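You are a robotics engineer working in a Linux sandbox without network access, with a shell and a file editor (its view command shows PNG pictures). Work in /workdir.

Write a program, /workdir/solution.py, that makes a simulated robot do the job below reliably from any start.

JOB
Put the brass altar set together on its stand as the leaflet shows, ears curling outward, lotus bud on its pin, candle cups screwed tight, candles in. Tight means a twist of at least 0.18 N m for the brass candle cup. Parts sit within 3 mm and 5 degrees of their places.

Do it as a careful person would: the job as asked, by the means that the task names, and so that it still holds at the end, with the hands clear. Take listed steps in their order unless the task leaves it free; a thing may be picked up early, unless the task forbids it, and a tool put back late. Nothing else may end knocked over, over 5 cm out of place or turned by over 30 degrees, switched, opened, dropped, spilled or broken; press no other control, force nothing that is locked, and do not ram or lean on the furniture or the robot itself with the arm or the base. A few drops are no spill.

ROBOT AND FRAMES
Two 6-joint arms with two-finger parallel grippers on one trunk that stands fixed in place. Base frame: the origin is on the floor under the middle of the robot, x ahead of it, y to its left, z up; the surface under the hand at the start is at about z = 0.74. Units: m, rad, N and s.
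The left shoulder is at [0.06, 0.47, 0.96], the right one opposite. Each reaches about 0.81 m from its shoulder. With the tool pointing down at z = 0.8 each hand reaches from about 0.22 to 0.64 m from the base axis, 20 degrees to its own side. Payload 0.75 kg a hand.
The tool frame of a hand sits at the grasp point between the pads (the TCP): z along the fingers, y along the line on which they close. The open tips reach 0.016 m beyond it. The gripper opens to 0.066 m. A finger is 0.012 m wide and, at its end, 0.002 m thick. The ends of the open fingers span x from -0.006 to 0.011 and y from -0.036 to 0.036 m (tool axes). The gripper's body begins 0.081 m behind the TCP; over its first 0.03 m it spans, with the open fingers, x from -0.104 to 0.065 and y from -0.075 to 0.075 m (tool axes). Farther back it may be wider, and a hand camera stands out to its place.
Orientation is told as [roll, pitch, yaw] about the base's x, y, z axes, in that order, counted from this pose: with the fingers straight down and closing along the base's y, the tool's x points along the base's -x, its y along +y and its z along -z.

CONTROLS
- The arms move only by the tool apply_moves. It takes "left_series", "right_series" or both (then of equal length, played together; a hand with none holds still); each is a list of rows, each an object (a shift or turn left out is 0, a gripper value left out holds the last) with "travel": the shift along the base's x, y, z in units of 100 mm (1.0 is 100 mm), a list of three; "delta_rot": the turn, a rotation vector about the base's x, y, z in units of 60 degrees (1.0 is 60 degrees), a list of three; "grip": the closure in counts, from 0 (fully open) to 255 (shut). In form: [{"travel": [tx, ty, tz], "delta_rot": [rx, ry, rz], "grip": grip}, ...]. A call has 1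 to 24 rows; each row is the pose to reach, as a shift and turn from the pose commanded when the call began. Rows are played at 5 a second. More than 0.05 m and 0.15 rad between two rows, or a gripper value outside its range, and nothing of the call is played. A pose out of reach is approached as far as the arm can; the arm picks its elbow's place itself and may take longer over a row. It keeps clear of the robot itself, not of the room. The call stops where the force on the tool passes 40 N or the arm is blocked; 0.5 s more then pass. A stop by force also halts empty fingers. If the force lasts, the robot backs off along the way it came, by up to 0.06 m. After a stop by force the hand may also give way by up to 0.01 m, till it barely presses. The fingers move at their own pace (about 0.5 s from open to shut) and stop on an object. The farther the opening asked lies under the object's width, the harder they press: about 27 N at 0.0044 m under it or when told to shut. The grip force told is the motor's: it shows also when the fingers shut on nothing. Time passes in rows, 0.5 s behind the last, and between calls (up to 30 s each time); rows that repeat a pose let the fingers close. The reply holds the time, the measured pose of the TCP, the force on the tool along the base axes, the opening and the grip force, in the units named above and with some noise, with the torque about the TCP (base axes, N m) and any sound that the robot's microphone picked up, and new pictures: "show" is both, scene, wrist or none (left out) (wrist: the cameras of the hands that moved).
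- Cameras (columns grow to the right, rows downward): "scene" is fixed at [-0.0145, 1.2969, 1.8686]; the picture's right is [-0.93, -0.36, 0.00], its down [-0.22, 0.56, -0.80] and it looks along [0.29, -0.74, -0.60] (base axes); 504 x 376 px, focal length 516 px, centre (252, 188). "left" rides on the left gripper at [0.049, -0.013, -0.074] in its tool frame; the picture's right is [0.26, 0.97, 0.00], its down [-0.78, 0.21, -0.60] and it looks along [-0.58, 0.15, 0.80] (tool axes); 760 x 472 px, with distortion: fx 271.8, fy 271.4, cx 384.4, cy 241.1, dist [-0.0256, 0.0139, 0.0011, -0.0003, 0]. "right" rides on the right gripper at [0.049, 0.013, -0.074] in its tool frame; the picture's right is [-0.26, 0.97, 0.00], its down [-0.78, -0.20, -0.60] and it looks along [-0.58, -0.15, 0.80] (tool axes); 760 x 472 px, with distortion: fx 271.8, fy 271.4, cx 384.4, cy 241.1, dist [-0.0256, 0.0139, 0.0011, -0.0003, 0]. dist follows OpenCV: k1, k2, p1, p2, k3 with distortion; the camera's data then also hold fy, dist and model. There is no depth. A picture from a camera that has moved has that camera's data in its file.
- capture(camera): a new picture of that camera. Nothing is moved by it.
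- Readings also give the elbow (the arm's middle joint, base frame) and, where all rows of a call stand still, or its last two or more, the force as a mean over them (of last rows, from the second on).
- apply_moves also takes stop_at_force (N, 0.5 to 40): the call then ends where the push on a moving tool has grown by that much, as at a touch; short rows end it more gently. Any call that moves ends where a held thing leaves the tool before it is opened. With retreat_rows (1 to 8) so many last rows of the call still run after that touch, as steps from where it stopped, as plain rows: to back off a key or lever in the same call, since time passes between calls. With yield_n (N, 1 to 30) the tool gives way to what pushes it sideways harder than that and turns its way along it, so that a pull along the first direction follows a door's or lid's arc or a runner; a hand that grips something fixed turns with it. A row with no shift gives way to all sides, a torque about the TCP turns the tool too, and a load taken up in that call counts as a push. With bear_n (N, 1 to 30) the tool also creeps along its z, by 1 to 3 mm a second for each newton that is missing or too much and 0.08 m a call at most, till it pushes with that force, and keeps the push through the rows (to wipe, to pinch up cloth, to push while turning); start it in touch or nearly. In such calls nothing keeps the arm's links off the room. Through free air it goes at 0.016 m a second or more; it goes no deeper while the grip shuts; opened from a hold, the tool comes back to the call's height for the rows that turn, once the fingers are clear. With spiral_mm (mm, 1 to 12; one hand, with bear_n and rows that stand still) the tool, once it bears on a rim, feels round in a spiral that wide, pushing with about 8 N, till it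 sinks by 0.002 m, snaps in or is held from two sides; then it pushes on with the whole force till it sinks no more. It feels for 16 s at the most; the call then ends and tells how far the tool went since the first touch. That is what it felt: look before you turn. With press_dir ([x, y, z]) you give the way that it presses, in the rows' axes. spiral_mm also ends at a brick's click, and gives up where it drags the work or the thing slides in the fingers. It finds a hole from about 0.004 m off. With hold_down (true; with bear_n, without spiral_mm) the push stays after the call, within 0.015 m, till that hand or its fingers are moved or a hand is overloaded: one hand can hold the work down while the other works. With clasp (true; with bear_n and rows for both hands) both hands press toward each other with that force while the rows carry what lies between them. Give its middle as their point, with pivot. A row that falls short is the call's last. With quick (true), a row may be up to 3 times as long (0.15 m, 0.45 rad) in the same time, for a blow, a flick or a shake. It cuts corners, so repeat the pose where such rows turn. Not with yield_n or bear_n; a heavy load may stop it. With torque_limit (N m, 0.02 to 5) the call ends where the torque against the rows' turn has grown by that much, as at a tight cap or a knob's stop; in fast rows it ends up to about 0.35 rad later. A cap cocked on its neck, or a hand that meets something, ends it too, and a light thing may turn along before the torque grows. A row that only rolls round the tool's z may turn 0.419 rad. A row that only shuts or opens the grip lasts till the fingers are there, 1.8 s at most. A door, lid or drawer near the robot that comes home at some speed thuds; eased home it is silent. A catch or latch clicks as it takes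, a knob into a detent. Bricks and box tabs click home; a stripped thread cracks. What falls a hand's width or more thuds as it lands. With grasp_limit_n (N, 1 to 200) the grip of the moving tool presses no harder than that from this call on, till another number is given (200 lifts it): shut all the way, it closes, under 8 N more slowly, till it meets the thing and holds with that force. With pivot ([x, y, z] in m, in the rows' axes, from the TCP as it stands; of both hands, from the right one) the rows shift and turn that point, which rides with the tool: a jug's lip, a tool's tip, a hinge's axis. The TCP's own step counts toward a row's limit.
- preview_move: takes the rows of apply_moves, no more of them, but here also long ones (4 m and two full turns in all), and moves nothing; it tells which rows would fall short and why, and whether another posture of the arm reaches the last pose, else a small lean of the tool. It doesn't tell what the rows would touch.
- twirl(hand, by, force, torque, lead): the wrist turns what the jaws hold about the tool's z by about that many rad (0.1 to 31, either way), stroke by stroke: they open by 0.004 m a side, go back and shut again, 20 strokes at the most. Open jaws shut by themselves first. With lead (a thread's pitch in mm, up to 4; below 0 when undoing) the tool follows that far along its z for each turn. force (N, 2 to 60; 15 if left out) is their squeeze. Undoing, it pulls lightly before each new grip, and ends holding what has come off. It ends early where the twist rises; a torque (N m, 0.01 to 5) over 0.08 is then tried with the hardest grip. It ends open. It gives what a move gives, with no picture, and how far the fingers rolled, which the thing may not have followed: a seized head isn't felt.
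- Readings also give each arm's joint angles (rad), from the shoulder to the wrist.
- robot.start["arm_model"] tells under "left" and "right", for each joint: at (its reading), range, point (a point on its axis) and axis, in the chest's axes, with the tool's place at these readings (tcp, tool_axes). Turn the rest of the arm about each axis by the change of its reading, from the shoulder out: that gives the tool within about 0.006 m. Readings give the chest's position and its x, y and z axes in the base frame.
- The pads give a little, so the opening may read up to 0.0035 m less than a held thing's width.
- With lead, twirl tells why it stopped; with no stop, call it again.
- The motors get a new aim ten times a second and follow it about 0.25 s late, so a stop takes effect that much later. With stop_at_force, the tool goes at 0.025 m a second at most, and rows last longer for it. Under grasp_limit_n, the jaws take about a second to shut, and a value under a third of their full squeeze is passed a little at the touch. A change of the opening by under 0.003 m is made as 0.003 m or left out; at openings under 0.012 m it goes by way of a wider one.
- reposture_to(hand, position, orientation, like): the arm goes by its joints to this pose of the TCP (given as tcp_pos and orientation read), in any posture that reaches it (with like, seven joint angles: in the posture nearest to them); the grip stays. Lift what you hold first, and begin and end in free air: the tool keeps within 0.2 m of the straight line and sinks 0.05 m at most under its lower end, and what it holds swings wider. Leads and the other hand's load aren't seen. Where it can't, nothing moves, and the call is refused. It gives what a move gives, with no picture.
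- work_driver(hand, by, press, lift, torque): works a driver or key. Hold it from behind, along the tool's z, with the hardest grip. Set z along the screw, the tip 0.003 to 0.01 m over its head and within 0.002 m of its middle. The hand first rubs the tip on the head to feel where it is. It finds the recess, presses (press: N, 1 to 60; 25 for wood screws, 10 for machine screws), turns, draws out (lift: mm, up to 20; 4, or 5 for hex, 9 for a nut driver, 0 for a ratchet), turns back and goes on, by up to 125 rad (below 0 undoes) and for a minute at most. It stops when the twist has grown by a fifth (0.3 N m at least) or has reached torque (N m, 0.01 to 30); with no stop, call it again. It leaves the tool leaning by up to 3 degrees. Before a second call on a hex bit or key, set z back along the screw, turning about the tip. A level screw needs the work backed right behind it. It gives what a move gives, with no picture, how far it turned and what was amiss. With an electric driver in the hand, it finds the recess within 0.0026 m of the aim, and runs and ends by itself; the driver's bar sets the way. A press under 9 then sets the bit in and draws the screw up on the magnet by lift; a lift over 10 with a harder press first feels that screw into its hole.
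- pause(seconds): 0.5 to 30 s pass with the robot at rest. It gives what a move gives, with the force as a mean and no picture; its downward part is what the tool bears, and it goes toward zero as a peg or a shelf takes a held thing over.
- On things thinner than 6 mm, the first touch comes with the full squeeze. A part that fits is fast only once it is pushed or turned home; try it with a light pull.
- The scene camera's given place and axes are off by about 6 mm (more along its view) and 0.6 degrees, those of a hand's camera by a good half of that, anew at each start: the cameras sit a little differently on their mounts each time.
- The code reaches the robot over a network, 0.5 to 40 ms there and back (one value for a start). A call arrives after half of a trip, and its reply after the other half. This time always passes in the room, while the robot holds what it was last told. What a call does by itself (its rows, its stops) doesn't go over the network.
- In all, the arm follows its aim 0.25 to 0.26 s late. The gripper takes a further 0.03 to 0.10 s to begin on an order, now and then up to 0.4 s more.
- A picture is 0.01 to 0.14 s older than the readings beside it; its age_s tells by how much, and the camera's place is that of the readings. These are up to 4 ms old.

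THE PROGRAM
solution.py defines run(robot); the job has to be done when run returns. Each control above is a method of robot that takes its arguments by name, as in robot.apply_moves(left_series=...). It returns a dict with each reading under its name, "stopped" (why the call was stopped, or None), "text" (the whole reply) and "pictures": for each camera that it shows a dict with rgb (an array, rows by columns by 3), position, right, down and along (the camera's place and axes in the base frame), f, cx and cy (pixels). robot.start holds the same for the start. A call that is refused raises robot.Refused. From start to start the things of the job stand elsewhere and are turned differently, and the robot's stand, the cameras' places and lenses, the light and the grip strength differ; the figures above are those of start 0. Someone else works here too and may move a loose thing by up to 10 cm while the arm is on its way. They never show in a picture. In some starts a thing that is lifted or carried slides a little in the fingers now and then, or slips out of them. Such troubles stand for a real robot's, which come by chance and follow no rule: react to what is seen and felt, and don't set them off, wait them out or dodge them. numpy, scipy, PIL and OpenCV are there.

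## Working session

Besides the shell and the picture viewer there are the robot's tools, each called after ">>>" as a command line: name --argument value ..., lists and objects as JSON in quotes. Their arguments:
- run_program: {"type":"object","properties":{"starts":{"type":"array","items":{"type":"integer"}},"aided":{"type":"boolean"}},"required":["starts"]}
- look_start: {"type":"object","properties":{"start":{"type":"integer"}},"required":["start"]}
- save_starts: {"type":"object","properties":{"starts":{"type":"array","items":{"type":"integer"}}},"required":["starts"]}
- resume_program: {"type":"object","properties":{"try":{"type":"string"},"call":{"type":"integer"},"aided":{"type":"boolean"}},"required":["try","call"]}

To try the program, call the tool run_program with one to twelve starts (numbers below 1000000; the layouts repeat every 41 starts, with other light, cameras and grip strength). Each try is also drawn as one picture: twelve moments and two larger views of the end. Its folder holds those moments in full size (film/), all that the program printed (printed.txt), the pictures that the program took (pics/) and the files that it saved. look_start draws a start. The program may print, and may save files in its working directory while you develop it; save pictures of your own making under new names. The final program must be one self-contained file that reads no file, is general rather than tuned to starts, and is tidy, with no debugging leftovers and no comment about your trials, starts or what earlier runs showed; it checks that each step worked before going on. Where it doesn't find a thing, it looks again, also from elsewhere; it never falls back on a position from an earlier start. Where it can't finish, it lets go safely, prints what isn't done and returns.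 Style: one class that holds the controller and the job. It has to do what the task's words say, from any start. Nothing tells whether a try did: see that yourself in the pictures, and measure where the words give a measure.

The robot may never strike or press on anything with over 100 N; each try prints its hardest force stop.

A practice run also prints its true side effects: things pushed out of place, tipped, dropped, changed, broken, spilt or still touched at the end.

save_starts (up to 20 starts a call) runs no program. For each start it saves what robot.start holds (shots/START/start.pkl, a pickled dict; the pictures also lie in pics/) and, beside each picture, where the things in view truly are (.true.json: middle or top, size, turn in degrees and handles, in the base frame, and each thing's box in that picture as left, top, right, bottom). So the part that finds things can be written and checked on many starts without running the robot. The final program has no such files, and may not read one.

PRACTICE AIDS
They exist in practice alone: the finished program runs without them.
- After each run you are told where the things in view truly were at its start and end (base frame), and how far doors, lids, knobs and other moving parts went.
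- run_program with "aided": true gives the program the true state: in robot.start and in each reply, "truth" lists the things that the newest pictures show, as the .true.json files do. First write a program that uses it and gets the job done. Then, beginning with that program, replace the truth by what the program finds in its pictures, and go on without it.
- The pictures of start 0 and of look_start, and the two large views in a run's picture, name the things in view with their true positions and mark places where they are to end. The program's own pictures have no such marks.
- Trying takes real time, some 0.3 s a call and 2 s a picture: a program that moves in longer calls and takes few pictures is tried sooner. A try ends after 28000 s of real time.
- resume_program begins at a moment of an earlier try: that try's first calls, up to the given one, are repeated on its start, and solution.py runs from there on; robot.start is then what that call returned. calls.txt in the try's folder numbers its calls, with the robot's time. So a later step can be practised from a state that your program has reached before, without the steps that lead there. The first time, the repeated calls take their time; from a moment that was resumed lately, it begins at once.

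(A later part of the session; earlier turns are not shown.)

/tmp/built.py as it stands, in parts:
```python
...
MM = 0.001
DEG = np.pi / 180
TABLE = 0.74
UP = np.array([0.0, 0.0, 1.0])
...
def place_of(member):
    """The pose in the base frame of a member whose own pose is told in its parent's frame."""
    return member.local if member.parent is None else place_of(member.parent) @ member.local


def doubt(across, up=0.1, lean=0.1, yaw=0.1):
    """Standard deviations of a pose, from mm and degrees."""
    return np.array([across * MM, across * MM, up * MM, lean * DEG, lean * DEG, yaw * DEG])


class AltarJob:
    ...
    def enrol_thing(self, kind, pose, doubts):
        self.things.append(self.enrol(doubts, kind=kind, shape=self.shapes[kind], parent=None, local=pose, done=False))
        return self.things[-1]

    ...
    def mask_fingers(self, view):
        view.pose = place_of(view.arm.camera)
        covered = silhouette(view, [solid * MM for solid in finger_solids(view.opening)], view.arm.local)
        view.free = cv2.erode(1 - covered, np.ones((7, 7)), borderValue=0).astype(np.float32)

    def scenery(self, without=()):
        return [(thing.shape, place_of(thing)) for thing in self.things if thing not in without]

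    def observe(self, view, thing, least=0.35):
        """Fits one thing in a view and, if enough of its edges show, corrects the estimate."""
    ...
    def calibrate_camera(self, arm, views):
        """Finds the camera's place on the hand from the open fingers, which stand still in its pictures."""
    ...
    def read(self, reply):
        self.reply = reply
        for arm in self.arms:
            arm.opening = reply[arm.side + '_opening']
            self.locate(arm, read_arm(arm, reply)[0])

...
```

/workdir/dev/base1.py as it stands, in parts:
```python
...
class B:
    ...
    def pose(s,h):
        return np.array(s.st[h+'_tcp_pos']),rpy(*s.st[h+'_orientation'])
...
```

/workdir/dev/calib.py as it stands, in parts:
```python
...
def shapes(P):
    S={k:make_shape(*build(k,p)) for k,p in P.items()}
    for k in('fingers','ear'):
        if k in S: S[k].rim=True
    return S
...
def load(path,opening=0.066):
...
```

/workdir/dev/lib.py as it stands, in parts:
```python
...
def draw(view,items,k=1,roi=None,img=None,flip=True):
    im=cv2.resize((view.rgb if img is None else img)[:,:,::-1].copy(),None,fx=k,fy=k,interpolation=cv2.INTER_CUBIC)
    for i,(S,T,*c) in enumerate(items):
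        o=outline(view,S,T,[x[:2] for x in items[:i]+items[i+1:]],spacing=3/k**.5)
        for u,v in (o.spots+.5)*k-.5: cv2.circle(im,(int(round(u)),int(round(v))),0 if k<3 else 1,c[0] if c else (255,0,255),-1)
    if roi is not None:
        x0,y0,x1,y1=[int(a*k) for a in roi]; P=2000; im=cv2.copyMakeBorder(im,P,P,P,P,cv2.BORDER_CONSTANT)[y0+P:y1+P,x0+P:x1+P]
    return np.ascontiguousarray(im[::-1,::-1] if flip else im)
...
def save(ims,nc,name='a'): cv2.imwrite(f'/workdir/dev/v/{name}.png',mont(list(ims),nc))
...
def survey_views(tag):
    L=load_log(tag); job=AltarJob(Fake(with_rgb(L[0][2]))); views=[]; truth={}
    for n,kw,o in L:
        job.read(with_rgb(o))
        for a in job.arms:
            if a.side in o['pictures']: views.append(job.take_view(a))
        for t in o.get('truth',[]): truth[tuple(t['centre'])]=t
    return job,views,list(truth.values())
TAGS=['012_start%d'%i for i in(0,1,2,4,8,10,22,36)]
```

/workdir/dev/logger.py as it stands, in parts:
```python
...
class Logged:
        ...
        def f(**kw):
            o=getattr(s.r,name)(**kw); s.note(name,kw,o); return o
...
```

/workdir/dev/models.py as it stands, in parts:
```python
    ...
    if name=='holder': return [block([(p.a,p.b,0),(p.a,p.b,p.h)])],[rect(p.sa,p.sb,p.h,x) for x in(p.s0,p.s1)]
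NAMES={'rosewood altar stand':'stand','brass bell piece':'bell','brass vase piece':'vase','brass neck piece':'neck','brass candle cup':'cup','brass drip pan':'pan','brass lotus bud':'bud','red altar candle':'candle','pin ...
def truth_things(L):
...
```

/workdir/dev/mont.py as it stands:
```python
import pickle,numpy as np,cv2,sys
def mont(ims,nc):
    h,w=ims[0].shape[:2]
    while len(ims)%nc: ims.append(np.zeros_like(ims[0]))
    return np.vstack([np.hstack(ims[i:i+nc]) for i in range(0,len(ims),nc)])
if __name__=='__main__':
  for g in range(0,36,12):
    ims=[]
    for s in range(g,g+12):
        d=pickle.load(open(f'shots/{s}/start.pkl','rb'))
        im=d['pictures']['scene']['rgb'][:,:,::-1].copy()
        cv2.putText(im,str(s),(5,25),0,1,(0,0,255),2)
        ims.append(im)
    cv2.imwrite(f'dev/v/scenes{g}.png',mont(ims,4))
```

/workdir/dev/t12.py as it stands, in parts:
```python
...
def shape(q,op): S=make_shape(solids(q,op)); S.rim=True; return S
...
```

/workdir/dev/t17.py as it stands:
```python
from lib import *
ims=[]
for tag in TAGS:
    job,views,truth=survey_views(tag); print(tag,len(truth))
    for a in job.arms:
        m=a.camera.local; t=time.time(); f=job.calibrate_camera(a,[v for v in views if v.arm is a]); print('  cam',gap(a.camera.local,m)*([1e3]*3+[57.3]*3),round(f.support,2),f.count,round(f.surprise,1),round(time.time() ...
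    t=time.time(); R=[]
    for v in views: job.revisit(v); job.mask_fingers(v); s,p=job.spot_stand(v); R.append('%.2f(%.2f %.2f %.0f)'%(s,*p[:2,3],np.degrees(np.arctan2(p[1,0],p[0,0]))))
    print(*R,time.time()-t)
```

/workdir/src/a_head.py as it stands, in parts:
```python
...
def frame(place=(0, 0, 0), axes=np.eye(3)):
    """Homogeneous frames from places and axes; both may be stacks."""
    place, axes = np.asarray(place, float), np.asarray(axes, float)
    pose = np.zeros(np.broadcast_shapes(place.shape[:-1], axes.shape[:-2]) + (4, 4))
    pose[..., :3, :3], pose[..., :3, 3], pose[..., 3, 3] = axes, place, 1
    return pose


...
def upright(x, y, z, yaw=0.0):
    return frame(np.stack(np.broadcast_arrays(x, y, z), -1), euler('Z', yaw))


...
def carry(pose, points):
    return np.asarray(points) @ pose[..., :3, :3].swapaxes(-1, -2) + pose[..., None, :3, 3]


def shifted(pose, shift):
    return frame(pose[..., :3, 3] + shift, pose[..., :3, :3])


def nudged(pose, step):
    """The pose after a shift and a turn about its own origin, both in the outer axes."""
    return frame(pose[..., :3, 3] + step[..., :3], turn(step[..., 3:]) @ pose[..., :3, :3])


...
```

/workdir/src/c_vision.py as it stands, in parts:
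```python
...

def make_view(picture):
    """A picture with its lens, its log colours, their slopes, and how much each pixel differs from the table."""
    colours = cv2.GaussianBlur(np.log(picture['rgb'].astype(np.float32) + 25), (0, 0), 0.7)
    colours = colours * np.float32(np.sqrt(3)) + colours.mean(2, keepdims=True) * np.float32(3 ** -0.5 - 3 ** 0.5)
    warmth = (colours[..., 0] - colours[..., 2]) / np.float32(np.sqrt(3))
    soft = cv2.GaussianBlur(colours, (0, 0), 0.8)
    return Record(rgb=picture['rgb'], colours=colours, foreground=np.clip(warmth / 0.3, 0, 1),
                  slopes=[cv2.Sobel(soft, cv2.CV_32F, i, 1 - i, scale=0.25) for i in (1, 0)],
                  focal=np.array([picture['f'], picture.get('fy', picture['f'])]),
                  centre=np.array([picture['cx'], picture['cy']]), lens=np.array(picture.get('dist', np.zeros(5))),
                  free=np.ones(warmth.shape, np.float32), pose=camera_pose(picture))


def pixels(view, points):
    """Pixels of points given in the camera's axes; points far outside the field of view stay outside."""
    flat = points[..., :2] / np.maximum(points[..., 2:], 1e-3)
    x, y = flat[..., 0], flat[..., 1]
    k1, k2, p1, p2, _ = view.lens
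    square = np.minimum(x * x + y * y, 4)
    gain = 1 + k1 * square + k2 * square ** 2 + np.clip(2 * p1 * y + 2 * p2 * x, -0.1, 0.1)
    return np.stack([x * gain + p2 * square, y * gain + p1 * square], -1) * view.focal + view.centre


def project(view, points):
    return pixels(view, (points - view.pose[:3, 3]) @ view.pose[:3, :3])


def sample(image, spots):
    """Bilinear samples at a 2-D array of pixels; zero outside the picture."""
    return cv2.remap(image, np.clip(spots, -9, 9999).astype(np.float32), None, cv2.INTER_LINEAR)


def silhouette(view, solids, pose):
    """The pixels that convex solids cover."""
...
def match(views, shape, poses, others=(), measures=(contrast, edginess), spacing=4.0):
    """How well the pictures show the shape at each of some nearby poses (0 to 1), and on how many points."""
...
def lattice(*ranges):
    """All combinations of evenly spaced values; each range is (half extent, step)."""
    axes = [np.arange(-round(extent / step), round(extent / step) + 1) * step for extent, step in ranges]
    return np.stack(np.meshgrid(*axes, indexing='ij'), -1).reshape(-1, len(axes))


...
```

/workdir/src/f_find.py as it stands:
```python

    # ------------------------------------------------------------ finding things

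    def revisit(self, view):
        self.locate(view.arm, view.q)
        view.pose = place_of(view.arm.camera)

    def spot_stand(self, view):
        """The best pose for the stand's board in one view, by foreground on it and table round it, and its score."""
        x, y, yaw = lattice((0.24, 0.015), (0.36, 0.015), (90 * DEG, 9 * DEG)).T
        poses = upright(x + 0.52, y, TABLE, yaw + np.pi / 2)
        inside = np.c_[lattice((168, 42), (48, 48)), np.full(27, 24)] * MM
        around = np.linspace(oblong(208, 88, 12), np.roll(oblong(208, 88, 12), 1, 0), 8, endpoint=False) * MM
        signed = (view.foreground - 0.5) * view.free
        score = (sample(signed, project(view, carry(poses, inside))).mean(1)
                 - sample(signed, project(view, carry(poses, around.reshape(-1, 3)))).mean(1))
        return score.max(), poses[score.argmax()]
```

```bash
cd /workdir/dev; sed -i 's/lattice((0.24, 0.015), (0.36, 0.015), (90 \* DEG, 9 \* DEG))/lattice((0.24, 0.02), (0.36, 0.02), (90 * DEG, 10 * DEG))/' ../src/f_find.py; python3 t17.py
```

```text
012_start0 19
  cam [-6.29  1.5   2.82  0.08  0.13 -0.24] 0.61 424 2.8 0.26
  cam [-0.19  1.41 -2.57 -0.05 -0.07  0.28] 0.54 443 1.8 0.24
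0.51(0.52 0.06 170) 0.52(0.50 -0.06 100) 0.40(0.52 -0.06 80) 0.51(0.52 -0.08 80) 0.63(0.50 -0.06 80) 0.49(0.52 0.04 80) 0.55(0.50 -0.04 80) 0.45(0.50 -0.06 80) 0.78(0.48 -0.04 80) 0.63(0.52 -0.02 80) 0.50(0.52 -0.06 90) 0.64(0.52 -0.06 90) 0.87(0.52 -0.06 90) 0.66(0.52 -0.06 90) 0.68(0.52 -0.06 90) 0.67(0.52 -0.06 90) 0.92(0.52 -0.04 90) 0.74(0.50 -0.06 90) 2.0840251445770264
012_start1 16
  cam [ 1.15  0.79 -4.29 -0.2   0.04  0.1 ] 0.54 446 1.9 0.22
  cam [2.8  0.37 1.68 0.02 0.15 0.26] 0.59 419 1.8 0.21
0.56(0.48 -0.02 90) 0.69(0.50 -0.02 90) 0.51(0.48 -0.02 90) 0.44(0.48 -0.04 90) 0.61(0.48 -0.02 90) 0.60(0.48 -0.04 90) 0.42(0.48 -0.04 90) 0.48(0.48 -0.04 90) 0.69(0.46 0.00 90) 0.59(0.46 -0.02 90) 0.63(0.48 -0.02 90) 0.55(0.50 -0.04 90) 0.70(0.50 -0.04 90) 0.71(0.48 -0.02 90) 0.48(0.48 -0.02 90) 0.70(0.48 -0.02 90) 0.96(0.48 -0.04 90) 0.78(0.50 -0.02 90) 1.8632261753082275
012_start2 16
  cam [-0.72 -3.92 -0.32 -0.03 -0.29 -0.17] 0.56 444 2.2 0.25
  cam [-0.32  0.86  0.34  0.04  0.1   0.24] 0.56 437 1.4 0.22
0.72(0.44 0.02 90) 0.70(0.44 0.04 90) 0.69(0.44 0.04 100) 0.45(0.44 0.08 100) 0.52(0.46 0.04 90) 0.82(0.46 0.02 90) 0.36(0.46 0.02 100) 0.72(0.46 0.02 100) 0.70(0.48 0.02 100) 0.61(0.44 0.02 100) 0.63(0.46 0.00 90) 0.45(0.46 0.00 90) 0.61(0.46 0.00 90) 0.65(0.46 0.04 90) 0.36(0.46 0.00 90) 0.61(0.46 0.00 90) 0.88(0.46 0.00 90) 0.62(0.46 0.00 80) 1.8552541732788086
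012_start4 17
  cam [-0.75  0.97  1.25 -0.24  0.25 -0.12] 0.58 435 1.9 0.23
  cam [-2.67 -2.93  5.28  0.16 -0.16  0.23] 0.67 385 2.7 0.22
0.47(0.54 0.12 90) 0.41(0.56 0.06 130) 0.57(0.54 0.12 90) 0.70(0.54 0.18 90) 0.72(0.56 0.16 90) 0.49(0.56 0.16 90) 0.77(0.56 0.14 100) 0.49(0.56 0.14 90) 0.67(0.56 0.14 100) 0.75(0.54 0.10 90) 0.27(0.48 -0.16 120) 0.49(0.58 0.14 90) 0.53(0.54 0.12 100) 0.42(0.56 -0.02 100) 0.59(0.56 0.10 90) 0.34(0.58 0.00 100) 0.69(0.54 0.04 100) 0.69(0.56 0.10 100) 1.836522102355957
012_start8 17
  cam [ 0.11 -2.38 -1.43 -0.18 -0.21 -0.  ] 0.56 441 1.7 0.23
  cam [ 2.07 -0.42  1.02  0.23 -0.06 -0.04] 0.58 434 1.4 0.23
0.38(0.58 0.06 90) 0.49(0.70 -0.02 10) 0.46(0.54 0.06 70) 0.71(0.56 0.06 90) 0.82(0.56 0.04 90) 0.55(0.56 0.06 90) 0.88(0.58 0.06 90) 0.52(0.56 0.06 90) 0.92(0.56 0.04 90) 0.92(0.58 0.06 90) 0.30(0.70 -0.02 10) 0.51(0.56 0.08 90) 0.62(0.56 0.06 90) 0.43(0.56 -0.04 100) 0.59(0.56 0.04 90) 0.34(0.56 0.02 100) 0.70(0.54 0.04 90) 0.63(0.54 0.04 100) 1.8714652061462402
012_start10 17
  cam [ 6.44 -6.27 -3.22 -0.03  0.34 -0.03] 0.55 441 3.6 0.22
  cam [-1.87 -2.24 -2.69 -0.02 -0.17  0.01] 0.54 441 1.5 0.2
0.54(0.56 0.02 90) 0.49(0.56 -0.06 90) 0.38(0.44 0.06 60) 0.47(0.56 0.02 90) 0.56(0.56 0.02 90) 0.39(0.58 0.00 80) 0.57(0.56 -0.02 90) 0.36(0.48 0.12 80) 0.65(0.56 -0.02 90) 0.60(0.56 -0.02 90) 0.46(0.56 -0.06 90) 0.78(0.58 -0.06 80) 0.81(0.58 -0.06 90) 0.43(0.58 -0.06 80) 0.91(0.58 -0.04 90) 0.33(0.58 -0.06 90) 0.76(0.60 -0.02 90) 0.82(0.58 -0.02 80) 1.8573930263519287
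012_start22 17
  cam [-4.31  3.84  2.76 -0.18  0.02 -0.07] 0.61 417 2.3 0.22
  cam [ 4.68 -1.26  0.44  0.05  0.45  0.03] 0.58 431 2.7 0.21
0.48(0.52 0.10 170) 0.54(0.60 0.00 90) 0.39(0.56 -0.02 80) 0.59(0.56 0.02 80) 0.68(0.56 -0.02 90) 0.36(0.48 -0.02 120) 0.70(0.56 0.00 90) 0.41(0.52 0.10 0) 0.65(0.54 0.00 90) 0.57(0.54 0.00 80) 0.44(0.54 -0.10 150) 0.72(0.60 0.00 90) 0.67(0.58 0.00 90) 0.39(0.56 0.00 100) 0.65(0.56 0.00 90) 0.42(0.56 -0.02 90) 0.73(0.56 -0.02 90) 0.73(0.62 0.00 90) 1.7654879093170166
012_start36 17
  cam [-4.17  0.54  5.55 -0.2  -0.03  0.05] 0.67 389 2.5 0.22
  cam [-4.05  0.43  2.49  0.09 -0.03  0.25] 0.58 429 2.1 0.22
0.44(0.56 0.06 90) 0.49(0.58 0.06 90) 0.44(0.56 0.24 90) 0.75(0.56 0.06 90) 0.80(0.58 0.06 90) 0.47(0.56 0.08 90) 0.89(0.56 0.06 90) 0.48(0.58 0.06 90) 0.75(0.58 0.06 90) 0.91(0.56 0.06 90) 0.33(0.76 -0.16 40) 0.59(0.60 0.06 90) 0.58(0.58 0.00 90) 0.36(0.58 0.12 60) 0.68(0.58 0.06 90) 0.33(0.58 -0.08 120) 0.68(0.60 0.06 90) 0.84(0.60 0.08 90) 1.8335239887237549
```

```bash
cd /workdir/dev; cat >> ../src/f_find.py <<'E'

    def find_stand(self, views):
        """Finds the stand and, from how it shows in all views, the errors of both arms."""
        spots = []
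        for view in views:
            self.revisit(view)
            self.mask_fingers(view)
            spots.append(self.spot_stand(view))
        order = np.argsort([-score for score, _ in spots])
        self.stand = self.enrol_thing('stand', spots[order[0]][1], doubt(30, yaw=6))
        prior = self.spread.copy()
        for least in (0.4, 0.3):
            self.spread, seen = prior.copy(), []
            for view in [views[i] for i in order]:
                self.revisit(view)
                found = self.observe(view, self.stand, least)
                seen.append(found)
            prior[:] = 0.3 * prior + 0.7 * self.spread
            print(*['%s %.2f/%d/%.1f' % (views[i].arm.side[0], f.support, f.count, f.surprise) for i, f in zip(order, seen)], sep=' | ')
E
cat > t18.py <<'E'
from lib import *
for tag in TAGS:
    job,views,truth=survey_views(tag); print(tag); t=time.time()
    for a in job.arms: job.calibrate_camera(a,[v for v in views if v.arm is a])
    job.find_stand(views); T=job.stand.local; print(T[:3,3]*1e3,np.degrees(np.arctan2(T[1,0],T[0,0])),[np.degrees(a.errors[:6]) for a in job.arms],time.time()-t)
    pickle.dump((job,views,truth),open(f'/tmp/{tag}.pkl','wb'))
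E
python3 t18.py
```

```text
012_start0
r 0.69/486/0.9 | r 0.65/578/2.3 | l 0.61/406/2.2 | r 0.69/491/1.7 | r 0.69/517/0.6 | r 0.71/409/1.6 | r 0.71/372/1.3 | r 0.72/456/1.0 | l 0.58/377/1.8 | l 0.59/442/2.4 | l 0.59/399/1.8 | r 0.68/378/1.6 | l 0.67/294/3.3 | l 0.61/330/1.0 | r 0.73/361/1.2 | l 0.69/286/0.9 | l 0.57/346/2.1 | l 0.66/202/1.3
r 0.70/490/0.5 | r 0.65/580/2.0 | l 0.60/412/0.6 | r 0.69/493/1.3 | r 0.69/516/0.6 | r 0.71/411/1.4 | r 0.72/372/1.1 | r 0.72/455/0.9 | l 0.60/379/0.7 | l 0.59/444/2.1 | l 0.58/396/1.2 | r 0.68/378/1.2 | l 0.67/295/3.4 | l 0.61/329/0.8 | r 0.72/361/1.2 | l 0.70/283/0.9 | l 0.59/342/1.5 | l 0.68/201/0.9
[535.2  -37.92 739.99] 90.5123218646705 [array([ 1.94, -0.59, -0.02, -3.62,  1.4 , -4.1 ]), array([ 0.36, -0.27, -0.21, -0.32, -2.22,  0.36])] 4.0278215408325195
012_start1
r 0.55/490/1.7 | r 0.56/500/0.9 | r 0.58/406/1.2 | r 0.54/572/2.2 | r 0.60/516/1.6 | r 0.51/561/3.1 | l 0.54/414/1.3 | r 0.56/415/1.8 | l 0.54/420/2.6 | l 0.60/418/2.3 | l 0.53/339/1.7 | l 0.64/378/3.2 | r 0.64/389/1.3 | l 0.62/368/1.7 | r 0.59/348/0.8 | l 0.57/442/2.9 | l 0.52/291/1.4 | l 0.49/222/1.6
r 0.55/491/0.4 | r 0.56/502/0.4 | r 0.56/412/1.3 | r 0.54/572/2.1 | r 0.60/516/1.4 | r 0.51/556/3.0 | l 0.54/411/0.6 | r 0.57/414/1.7 | l 0.54/420/2.1 | l 0.60/410/1.7 | l 0.56/340/1.2 | l 0.64/379/3.1 | r 0.63/389/1.3 | l 0.62/371/1.7 | r 0.59/349/0.8 | l 0.56/440/2.9 | l 0.53/291/1.3 | l 0.48/222/1.5
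[478.31 -47.02 739.98] 89.02476457571025 [array([-0.39,  0.29, -0.62, -1.28, -0.89, -0.18]), array([-1.44, -0.02, -0.17,  1.73,  3.71,  0.99])] 3.731163263320923
012_start2
r 0.60/445/2.6 | l 0.69/627/1.9 | l 0.62/548/0.9 | l 0.65/591/1.7 | r 0.53/716/3.2 | l 0.62/472/0.9 | l 0.70/557/1.6 | r 0.62/517/1.8 | r 0.64/494/2.4 | r 0.59/388/1.5 | r 0.61/392/1.0 | l 0.66/406/1.3 | r 0.61/525/1.8 | l 0.62/420/1.4 | r 0.60/297/1.8 | l 0.67/343/1.4 | r 0.67/120/0.7 | l 0.72/92/1.0
r 0.60/442/0.5 | l 0.69/628/0.5 | l 0.62/548/0.6 | l 0.66/590/1.3 | r 0.53/718/2.9 | l 0.61/471/0.7 | l 0.70/558/1.5 | r 0.62/522/1.3 | r 0.64/490/2.1 | r 0.57/387/1.1 | r 0.61/391/1.1 | l 0.67/403/1.0 | r 0.61/526/1.6 | l 0.63/407/1.6 | r 0.60/297/1.9 | l 0.68/343/1.4 | r 0.67/120/0.7 | l 0.69/95/0.8
[428.18   5.96 739.98] 89.01194805331704 [array([-0.71,  0.15, -0.32, -0.01, -0.76,  5.41]), array([-1.38,  0.23, -0.56,  2.01,  4.14, -2.44])] 4.088025093078613
012_start4
l 0.59/744/2.4 | l 0.61/612/2.2 | l 0.64/602/1.8 | l 0.63/615/1.9 | r 0.66/396/3.1 | r 0.64/265/2.5 | l 0.59/455/1.4 | r 0.64/383/1.4 | l 0.58/497/2.1 | r 0.66/239/1.1 | l 0.61/320/1.1 | l 0.64/370/1.7 | r 0.70/247/1.5 | l 0.62/267/0.7 | r 0.72/144/0.9 | r 0.69/292/1.4 | r 0.68/95/0.6 | r 0.56/30/1.1
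l 0.59/746/0.3 | l 0.61/615/0.8 | l 0.64/598/0.4 | l 0.64/609/0.5 | r 0.66/389/0.5 | r 0.66/269/1.7 | l 0.60/451/0.6 | r 0.64/382/1.6 | l 0.58/499/1.4 | r 0.65/237/0.8 | l 0.61/313/1.0 | l 0.64/369/1.4 | r 0.69/254/0.6 | l 0.63/262/0.4 | r 0.72/145/0.6 | r 0.69/290/1.4 | r 0.69/97/0.5 | r 0.57/29/0.4
[590.55 106.1  740.  ] 89.20485631124771 [array([-0.68, -0.4 , -0.2 ,  0.98, -5.48,  2.25]), array([-1.67, -0.53,  0.17,  2.94,  1.88,  4.31])] 3.28671932220459
012_start8
l 0.58/475/1.2 | l 0.59/551/1.4 | l 0.60/631/3.7 | l 0.65/542/1.0 | l 0.67/528/1.2 | r 0.65/330/2.1 | r 0.62/402/2.6 | r 0.60/343/2.3 | r 0.63/442/1.2 | l 0.61/280/1.3 | l 0.67/208/1.4 | r 0.62/306/0.8 | r 0.63/316/2.3 | l 0.63/331/1.4 | r 0.71/152/0.5 | l 0.65/227/1.3 | r 0.66/89/0.5 | r 0.65/116/0.6
l 0.58/479/0.7 | l 0.61/548/1.7 | l 0.60/632/3.4 | l 0.64/541/1.0 | l 0.67/528/1.1 | r 0.66/329/1.3 | r 0.61/409/2.0 | r 0.59/348/1.8 | r 0.62/442/1.4 | l 0.61/280/1.2 | l 0.67/207/1.4 | r 0.62/303/0.6 | r 0.63/315/2.1 | l 0.62/333/1.4 | r 0.71/151/0.7 | l 0.64/226/1.2 | r 0.66/88/0.8 | r 0.66/117/0.9
[587.96  58.75 739.99] 89.74314610402278 [array([-0.05,  0.2 , -0.62,  0.8 , -0.34, -1.09]), array([-0.67, -0.03,  0.19,  1.07, -1.25,  3.58])] 3.1799464225769043
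012_start10
r 0.61/648/1.1 | r 0.66/559/0.9 | r 0.64/515/1.0 | r 0.65/563/1.5 | r 0.60/445/1.8 | l 0.56/370/1.1 | l 0.54/353/1.7 | l 0.56/420/1.5 | l 0.51/357/1.4 | l 0.56/302/1.1 | r 0.61/438/2.3 | l 0.55/303/1.1 | r 0.64/353/1.0 | r 0.68/172/1.0 | l 0.69/134/0.7 | l 0.56/151/1.9 | l 0.73/77/0.8 | r 0.71/156/1.0
r 0.61/647/0.4 | r 0.65/553/0.8 | r 0.63/514/0.7 | r 0.65/565/1.2 | r 0.60/446/1.6 | l 0.55/355/0.5 | l 0.53/354/1.1 | l 0.56/414/1.4 | l 0.52/358/1.2 | l 0.57/301/1.2 | r 0.61/436/1.9 | l 0.54/304/0.9 | r 0.63/354/1.1 | r 0.69/171/0.9 | l 0.68/137/0.7 | l 0.57/152/2.4 | l 0.71/78/0.8 | r 0.71/157/0.9
[587.94 -42.19 739.99] 89.92290853359296 [array([ 0.57, -0.44, -0.04, -0.93, -0.76, -0.44]), array([ 0.43, -0.33, -0.36, -2.22, -1.21, -2.15])] 3.3604836463928223
012_start22
r 0.58/542/2.9 | r 0.60/398/1.7 | r 0.62/414/1.6 | l 0.65/552/2.0 | l 0.62/439/1.4 | r 0.61/412/1.4 | r 0.61/548/2.0 | l 0.67/413/1.8 | l 0.66/417/1.3 | l 0.63/462/2.4 | r 0.57/367/2.3 | l 0.72/274/2.3 | r 0.63/256/1.2 | r 0.68/144/0.7 | l 0.73/78/1.2 | l 0.71/244/1.8 | r 0.71/139/0.4 | l 0.73/145/0.7
r 0.57/539/0.3 | r 0.60/397/1.4 | r 0.62/415/1.4 | l 0.65/557/0.8 | l 0.62/434/1.1 | r 0.61/413/1.2 | r 0.60/548/1.5 | l 0.66/414/1.6 | l 0.67/414/1.1 | l 0.64/461/1.6 | r 0.57/367/2.1 | l 0.70/274/2.1 | r 0.63/258/0.8 | r 0.69/140/0.6 | l 0.71/79/1.1 | l 0.70/245/1.7 | r 0.71/140/0.3 | l 0.71/148/0.7
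[583.25 -47.09 739.99] 89.11740373640835 [array([ 0.74, -0.41, -0.27, -3.55, -1.84, -1.51]), array([-0.71,  0.07, -1.2 , -0.55,  4.43,  5.23])] 3.763359546661377
012_start36
l 0.64/573/1.0 | l 0.65/677/1.8 | r 0.59/450/0.9 | l 0.69/553/0.7 | l 0.65/482/1.2 | l 0.69/568/1.2 | r 0.59/458/1.6 | r 0.54/300/1.6 | r 0.59/357/1.8 | r 0.53/316/0.7 | r 0.58/390/2.5 | l 0.66/233/1.5 | l 0.67/289/0.8 | l 0.70/242/0.7 | l 0.67/371/1.5 | r 0.68/139/0.6 | r 0.73/61/0.8 | r 0.60/133/0.5
l 0.63/575/0.3 | l 0.66/678/1.5 | r 0.59/454/0.3 | l 0.68/551/0.7 | l 0.64/483/1.3 | l 0.68/569/1.1 | r 0.58/454/1.6 | r 0.56/301/1.3 | r 0.60/354/1.3 | r 0.54/316/0.7 | r 0.58/397/2.3 | l 0.67/234/1.4 | l 0.68/290/0.8 | l 0.69/242/0.7 | l 0.68/372/1.4 | r 0.69/140/0.7 | r 0.73/61/0.6 | r 0.58/133/0.5
[584.56  58.77 739.99] 89.7404754632587 [array([-0.05, -0.65,  0.29,  0.34, -1.28,  0.03]), array([-0.32, -0.26, -0.33, -0.16,  0.94, -0.33])] 3.6699540615081787
```

```bash
cd /workdir/dev; python3 - <<'E'
s=open('../src/c_vision.py').read()
a=s.index('def make_view'); b=s.index('def pixels')
s=s[:a]+'''def make_view(picture):
    """A picture with its lens, its log colours, their slopes, and how much warmer than the table each pixel is."""
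    logs = cv2.GaussianBlur(np.log(picture['rgb'].astype(np.float32) + 25), (0, 0), 0.7)
    warmth = logs[..., 0] - logs[..., 2]
    table = np.median(np.append(warmth[(warmth < -0.03) & (logs[..., 1] > np.log(100))], -0.25))
    colours = logs * 3 ** 0.5 + logs.mean(2, keepdims=True) * (3 ** -0.5 - 3 ** 0.5)
    soft = cv2.GaussianBlur(colours, (0, 0), 0.8)
    return Record(rgb=picture['rgb'], colours=colours, foreground=np.clip((warmth - float(table) - 0.15) / 0.35, 0, 1),
                  slopes=[cv2.Sobel(soft, cv2.CV_32F, i, 1 - i, scale=0.25) for i in (1, 0)],
                  focal=np.array([picture['f'], picture.get('fy', picture['f'])]),
                  centre=np.array([picture['cx'], picture['cy']]), lens=np.array(picture.get('dist', np.zeros(5))),
                  free=np.ones(warmth.shape, np.float32))


'''+s[b:]
s+='''

GRID = 2.5 * MM
GROUND = np.stack(np.meshgrid(np.arange(0.12, 0.86, GRID), np.arange(-0.76, 0.76, GRID), [0.0], indexing='ij'), -1)[:, :, 0]


def occupancy(views, height):
    """A map of the table that is high where all views show foreground at this height, and low where one doesn't."""
    points, total, weight = GROUND + height * UP, 0, 0
    for view in views:
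        spots = project(view, points)
        seen = sample(view.unexplained, spots) * np.minimum(0.3 / norm(points - view.pose[:3, 3], axis=2), 1) ** 2
        total, weight = total + seen * sample(view.foreground, spots), weight + seen
    return (((total + 0.03) / (weight + 0.06)) ** 2).astype(np.float32)


def footprint(shape, axes):
    """A filter that answers to the shape's outline from above, with free table round it."""
    half = int((shape.radius + norm(shape.middle)) / GRID) + 8
    inside = np.zeros((2 * half + 1, 2 * half + 1), np.uint8)
    for solid in shape.solids:
        cells = ((solid @ axes.T)[:, 1::-1] / GRID + half) * 16
        cv2.fillConvexPoly(inside, cv2.convexHull(cells.astype(np.int32)), 1, shift=4)
    around = cv2.dilate(inside, cv2.getStructuringElement(cv2.MORPH_ELLIPSE, (11, 11))) - inside
    return (inside / inside.sum() - around / around.sum()).astype(np.float32)
'''
open('../src/c_vision.py','w').write(s)
s=open('../src/f_find.py').read()
a=s.index('        prior = self.spread.copy()')
s=s[:a]+'''        for i in order:
            self.revisit(views[i])
            self.observe(views[i], self.stand)
'''
open('../src/f_find.py','w').write(s)
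E
cat > t18.py <<'E'
from lib import *
ims=[]
for tag in TAGS:
    job,views,truth=survey_views(tag); t=time.time()
    for a in job.arms: job.calibrate_camera(a,[v for v in views if v.arm is a])
    job.find_stand(views); T=job.stand.local; print(tag,T[:3,3]*1e3,np.degrees(np.arctan2(T[1,0],T[0,0])),time.time()-t)
    for v in views:
        job.revisit(v); job.observe(v,job.stand); v.unexplained=v.free*(1-cv2.dilate(silhouette(v,job.stand.shape.solids,T),np.ones((5,5))))
    pickle.dump((job,views,truth),open(f'/tmp/{tag}.pkl','wb'))
    t=time.time(); m=occupancy(views,.755); print(time.time()-t); ims.append((m[::-1,::-1]*255).astype('u1'))
save(ims,2)
E
python3 t18.py
```

```text
012_start0 [533.94 -37.33 739.99] 90.62068845528493 3.3249876499176025
0.32184839248657227
012_start1 [477.37 -46.16 739.99] 89.12006380101687 3.0334343910217285
0.2940995693206787
012_start2 [427.72   6.22 739.99] 88.9989007528786 3.009627103805542
0.2903904914855957
012_start4 [589.9  104.08 740.  ] 88.9903363112256 2.9346983432769775
0.2940521240234375
012_start8 [587.37  58.47 739.99] 89.66760890852926 3.011467218399048
0.2919793128967285
012_start10 [587.66 -42.61 739.99] 89.89959178591478 3.1118695735931396
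0.27760839462280273
012_start22 [582.64 -46.28 739.99] 89.25891172081485 3.0657081604003906
0.2770416736602783
012_start36 [584.27  58.32 739.99] 89.68828872103462 2.992417097091675
0.2701418399810791
```

View /workdir/dev/v/a.png

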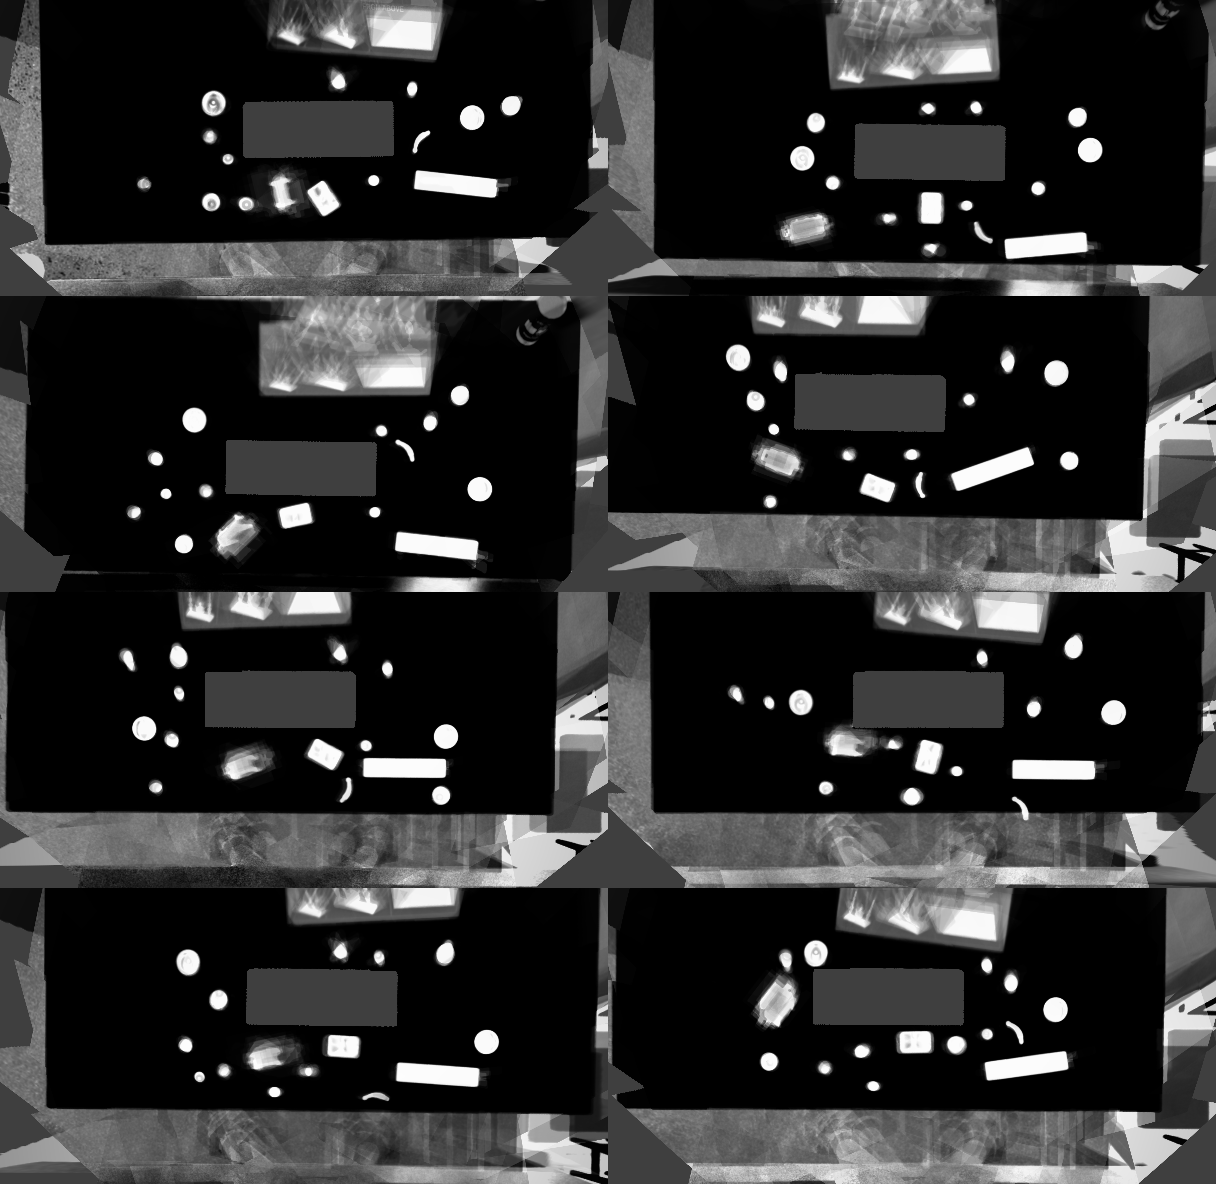

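```bash
cd /workdir/dev; cat >> ../src/c_vision.py <<'E'


def clearest(views, point, count=7):
    """The views that show a point from nearest by."""
    worth = [sample(view.free, project(view, point + lattice(*[(0.012, 0.012)] * 3))[None]).mean()
             / norm(point - view.pose[:3, 3]) for view in views]
    return [views[i] for i in np.argsort(worth)[::-1][:count] if worth[i] > 0]
E
cat >> ../src/f_find.py <<'E'

    def explain(self, views, things):
        """Takes the things' silhouettes out of what is still to be explained in the views."""
        for view, thing in itertools.product(views, things):
            view.unexplained = view.unexplained * (1 - cv2.dilate(silhouette(view, thing.shape.solids, place_of(thing)), None))

    def candidates(self, views, kind, rests, count):
        """The likeliest poses of a kind of part among its ways to rest on the table, each with its score."""
        shape, maps, peaks, found = self.shapes[kind], {}, [], []
        for rest in rests:
            corners = carry(rest, shape.corners)
            level = round(corners[(norm(corners[:, :2], axis=1) + 0.02 * corners[:, 2]).argmax(), 2], 2)
            if level not in maps:
                maps[level] = occupancy(views, level)
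            answer = cv2.filter2D(maps[level], -1, footprint(shape, rest[:3, :3]))
            top = (answer == cv2.dilate(answer, np.ones((13, 13)))) & (answer > 0.12)
            peaks += [(value, shifted(rest, point)) for value, point in zip(answer[top], GROUND[top])]
        for _, pose in sorted(peaks, key=lambda peak: -peak[0])[:count]:
            near, others = clearest(views, pose[:3, 3]), self.scenery()
            for size in (2.5, 1):
                x, y, yaw = lattice(*[(3 * size * MM, size * MM)] * 2, (3.2 * size * DEG * (len(rests) > 1), 1.6 * size * DEG)).T
                poses = nudged(pose, np.c_[x, y, np.zeros((len(x), 3)), yaw])
                scores = match(near, shape, poses, others)[0]
                pose = poses[scores.argmax()]
            found.append((scores.max(), pose))
        return sorted(found, key=lambda entry: -entry[0])
E
cat > t19.py <<'E'
from lib import *
NM=dict(bell='bell',vase='vase',pan='pan',neck='neck',cup='cup',bud='bud',pot='pot',lid='lid',ear='ear',candle='altar candle')
def name(truth,p):
    t=min(truth,key=lambda t:norm(np.subtract(t['centre'][:2],p[:2]))); d=norm(np.subtract(t['centre'][:2],p[:2]))
    return ([k for k,v in NM.items() if v in t['name']]+['x'])[0] if d<.025 else '-'
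def yaws(rest,step,span=360): return upright(0,0,TABLE,np.arange(0,span,step)*DEG)@rest
for tag in TAGS[int(sys.argv[1])::2]:
    job,views,truth=pickle.load(open(f'/tmp/{tag}.pkl','rb')); t=time.time(); print(tag)
    for k,step,n in(('holder',6,3),('pot',15,6),('lid',15,6)):
        c=job.candidates(views,k,yaws(frame(),step,180),n); print(' ',k,['%s %.2f %.0f'%(name(truth,p[:3,3]),s,np.degrees(np.arctan2(p[1,0],p[0,0]))) for s,p in c])
        job.explain(views,[job.enrol_thing(k,c[0][1],doubt(3,yaw=3))])
    R={}
    for k in('pan','bell','vase','cup','neck','bud'):
        for s,p in job.candidates(views,k,[upright(0,0,TABLE)],16):
            key=next((q for q in R if norm(q-p[:2,3])<.02),tuple(p[:2,3])); R.setdefault(key,{}); R[key][k]=max(s,R[key].get(k,0))
    print('  '+' | '.join('%s: '%name(truth,q)+' '.join('%s%02d'%(k[:2],100*s) for k,s in sorted(r.items(),key=lambda e:-e[1])[:2]) for q,r in R.items()),time.time()-t)
E
python3 t19.py 0 > /tmp/o0 & python3 t19.py 1 > /tmp/o1; wait; cat /tmp/o0 /tmp/o1
```

```text
012_start0
  holder ['x 0.79 84', 'x 0.79 84', 'x 0.78 84']
  pot ['pot 0.67 13', 'pot 0.59 11', 'pot 0.51 19', 'pot 0.15 163', 'pot 0.13 128', 'pot 0.13 82']
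  lid ['lid 0.79 34', 'lid 0.79 34', 'lid 0.57 26', 'lid 0.37 49', 'pan 0.25 124', 'pan 0.25 159']
  pan: pa79 be36 | pan: pa73 be32 | bell: be73 bu41 | bell: be88 cu37 | vase: va77 cu54 | ear: pa25 ne24 | -: pa19 be13 | -: pa19 | vase: va82 cu66 | -: pa17 | -: pa16 be16 | -: pa14 | cup: cu63 va54 | neck: bu85 ne74 | -: pa10 | -: cu15 be13 | bud: bu89 ne80 | cup: cu57 va43 | neck: bu79 ne70 | -: cu18 be17 | -: va16 cu14 | -: cu22 ne20 | -: bu17 va14 | -: va14 | -: cu07 va04 | neck: cu30 | -: ne20 bu20 | -: bu08 6.316860675811768
012_start2
  holder ['- 0.72 84', '- 0.71 84', '- 0.71 84']
  pot ['pot 0.65 135', 'pot 0.55 131', 'pot 0.53 139', 'pot 0.21 154', 'pot 0.20 154', 'pot 0.15 110']
  lid ['lid 0.78 103', 'lid 0.77 101', 'lid 0.61 109', 'lid 0.31 86', 'pan 0.26 34', 'pan 0.25 9']
  pan: pa75 be31 | pan: pa74 be32 | bell: be74 bu40 | bell: be87 cu36 | vase: va78 cu65 | ear: pa22 be19 | vase: va78 cu73 | -: be19 pa17 | -: pa16 | -: be16 cu16 | -: be18 pa13 | neck: bu84 ne72 | -: cu70 va60 | cup: cu60 va41 | -: pa10 | -: be11 pa08 | bud: bu85 ne76 | neck: bu87 ne79 | -: ne28 bu23 | -: bu10 6.335728168487549
012_start8
  holder ['- 0.76 90', '- 0.76 90', '- 0.75 90']
  pot ['pot 0.67 109', 'pot 0.66 109', 'pot 0.39 101', 'pot 0.29 124', 'pot 0.27 124', 'pot 0.18 86']
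  lid ['lid 0.79 64', 'lid 0.79 62', 'lid 0.70 56', 'lid 0.39 79', 'lid 0.30 41', 'pan 0.24 124']
  pan: pa80 be33 | pan: pa75 be33 | bell: be78 bu47 | bell: be80 bu37 | ear: pa25 be15 | vase: va76 cu56 | vase: va83 cu72 | bud: bu85 ne69 | cup: cu69 bu46 | -: pa18 be15 | -: pa16 | -: ne19 be17 | -: pa15 | -: pa15 | cup: cu68 va52 | -: be15 pa07 | neck: bu82 ne74 | neck: bu85 ne73 | -: be12 | -: va20 cu17 | -: bu19 va16 | -: cu05 va01 | pan: ne26 | -: ne20 bu10 6.199683904647827
012_start22
  holder ['- 0.73 86', '- 0.73 86', '- 0.72 86']
  pot ['pot 0.67 103', 'pot 0.65 101', 'pot 0.48 109', 'pot 0.20 124', 'pot 0.19 82', '- 0.07 96']
  lid ['lid 0.77 86', 'lid 0.75 86', 'lid 0.61 94', 'lid 0.38 71', 'pan 0.28 163', 'pan 0.28 4']
  pan: pa78 bu36 | pan: pa75 be39 | bell: be79 bu41 | bell: be84 va40 | vase: va74 cu51 | -: pa19 be16 | vase: va78 cu70 | -: pa18 | -: pa18 be13 | -: pa16 | cup: cu69 va60 | -: be19 pa12 | bud: bu86 ne75 | neck: bu74 ne69 | -: pa06 | cup: cu67 va44 | -: be14 | neck: bu79 ne71 | -: va18 cu17 | -: cu15 va15 | -: va09 cu07 | -: cu10 va08 | neck: cu26 | -: ne21 bu13 6.084751129150391
012_start1
  holder ['- 0.72 96', '- 0.72 96', '- 0.70 96']
  pot ['pot 0.58 103', 'pot 0.53 101', 'pot 0.43 109', 'pot 0.18 86', 'pot 0.18 85', '- 0.10 101']
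  lid ['lid 0.76 -2', 'lid 0.71 176', 'lid 0.66 4', 'lid 0.31 161', 'lid 0.29 19', 'pan 0.22 129']
  pan: pa73 be30 | pan: pa72 be35 | bell: be76 va37 | bell: be81 bu38 | -: bu24 pa20 | vase: va80 cu76 | bud: bu84 ne70 | -: pa18 | ear: pa17 be15 | vase: va81 cu76 | neck: bu79 ne72 | -: cu16 pa15 | -: be23 pa15 | -: be15 pa12 | -: pa12 | -: pa05 | -: cu66 va42 | cup: cu68 va51 | -: be17 | neck: bu77 ne68 | -: va14 be13 | -: va26 | -: va15 | -: va14 | -: va07 cu06 | bud: cu34 | ear: bu17 6.110352277755737
012_start4
  holder ['- 0.77 110', '- 0.76 110', '- 0.75 110']
  pot ['pot 0.63 71', 'pot 0.62 70', 'pot 0.36 79', 'pot 0.19 94', 'pot 0.19 52', 'pot 0.19 52']
  lid ['lid 0.77 69', 'lid 0.76 70', 'lid 0.49 79', 'lid 0.35 56', '- 0.27 9', 'pan 0.26 19']
  pan: pa82 bu41 | pan: pa73 be39 | bell: be82 va44 | bell: be80 bu34 | ear: pa26 be17 | -: va76 cu56 | -: pa24 be23 | -: pa22 be16 | vase: va74 cu56 | -: pa19 | -: pa18 | -: pa17 be09 | -: pa17 | -: pa17 | -: pa14 | -: pa09 | cup: cu65 va51 | neck: bu86 ne76 | cup: cu69 va55 | bud: bu86 ne73 | -: va07 be05 | neck: bu82 ne74 | -: va25 cu20 | -: cu22 va18 | -: ne21 bu19 | -: bu18 ne17 | pan: ne20 cu18 5.973632335662842
012_start10
  holder ['- 0.74 90', '- 0.74 90', '- 0.73 90']
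  pot ['pot 0.61 86', 'pot 0.60 86', 'pot 0.41 94', 'pot 0.23 109', 'pot 0.22 71', 'pot 0.19 66']
  lid ['lid 0.77 165', 'lid 0.73 -11', 'lid 0.69 161', 'lid 0.34 4', 'pan 0.27 94', 'pan 0.25 132']
  pan: pa76 bu35 | pan: pa70 be34 | bell: be77 bu41 | bell: be81 pa35 | vase: va78 cu65 | -: be36 pa22 | vase: va77 cu71 | -: pa17 | -: pa16 be16 | cup: cu57 va36 | -: pa16 | -: pa15 va14 | -: cu22 va17 | -: bu80 ne67 | neck: bu77 ne69 | -: pa07 | cup: cu65 bu38 | neck: bu84 ne74 | -: va17 be17 | -: be09 | -: cu08 va07 | bud: cu36 | ear: bu18 ne17 6.182423114776611
012_start36
  holder ['- 0.73 98', '- 0.73 98', '- 0.73 98']
  pot ['pot 0.65 141', 'pot 0.65 142', 'pot 0.32 131', 'pot 0.32 154', 'pot 0.30 131', 'pot 0.13 109']
  lid ['lid 0.74 92', 'lid 0.72 94', 'lid 0.65 86', 'pan 0.25 142', 'pan 0.25 125', 'pan 0.24 159']
  pan: pa75 be35 | pan: pa74 be35 | bell: be83 va39 | bell: be86 cu35 | vase: va76 cu56 | ear: bu27 pa23 | vase: va81 cu66 | -: pa17 | -: be17 pa17 | -: pa17 be13 | bud: bu82 ne66 | cup: cu65 bu42 | -: pa14 | -: pa14 | cup: cu68 va57 | -: be16 pa09 | bud: be24 | neck: bu81 ne70 | neck: bu85 ne77 | -: be09 | -: ne22 bu20 | -: va15 | -: va12 | -: cu12 va09 | -: cu06 va00 | pan: cu23 | -: cu22 | ear: ne28 | pan: ne27 | -: ne10 6.217717170715332
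```

```bash
cd /workdir/dev; cat > t20.py <<'E'
from lib import *
ims=[]
for tag in TAGS[:3:2]:
    job,views,truth=pickle.load(open(f'/tmp/{tag}.pkl','rb'))
    for k in('neck','bud','cup','vase'):
        t=[t for t in truth if k in t['name'].split()][0]; c=job.candidates(views,k,[upright(0,0,TABLE)],16); p=min(c,key=lambda e:norm(e[1][:2,3]-t['centre'][:2]))[1]
        for v in clearest(views,p[:3,3],7):
            u=project(v,p[:3,3]+[[0,0,.015]])[0].round(); roi=(u[0]-27,u[1]-27,u[0]+27,u[1]+27)
            ims.append(draw(v,[(job.shapes[k],p)] if tag==TAGS[2] else [],4,roi))
save(ims[:21]+ims[28:49],7)
E
python3 t20.py
```

```text
(no output)
```

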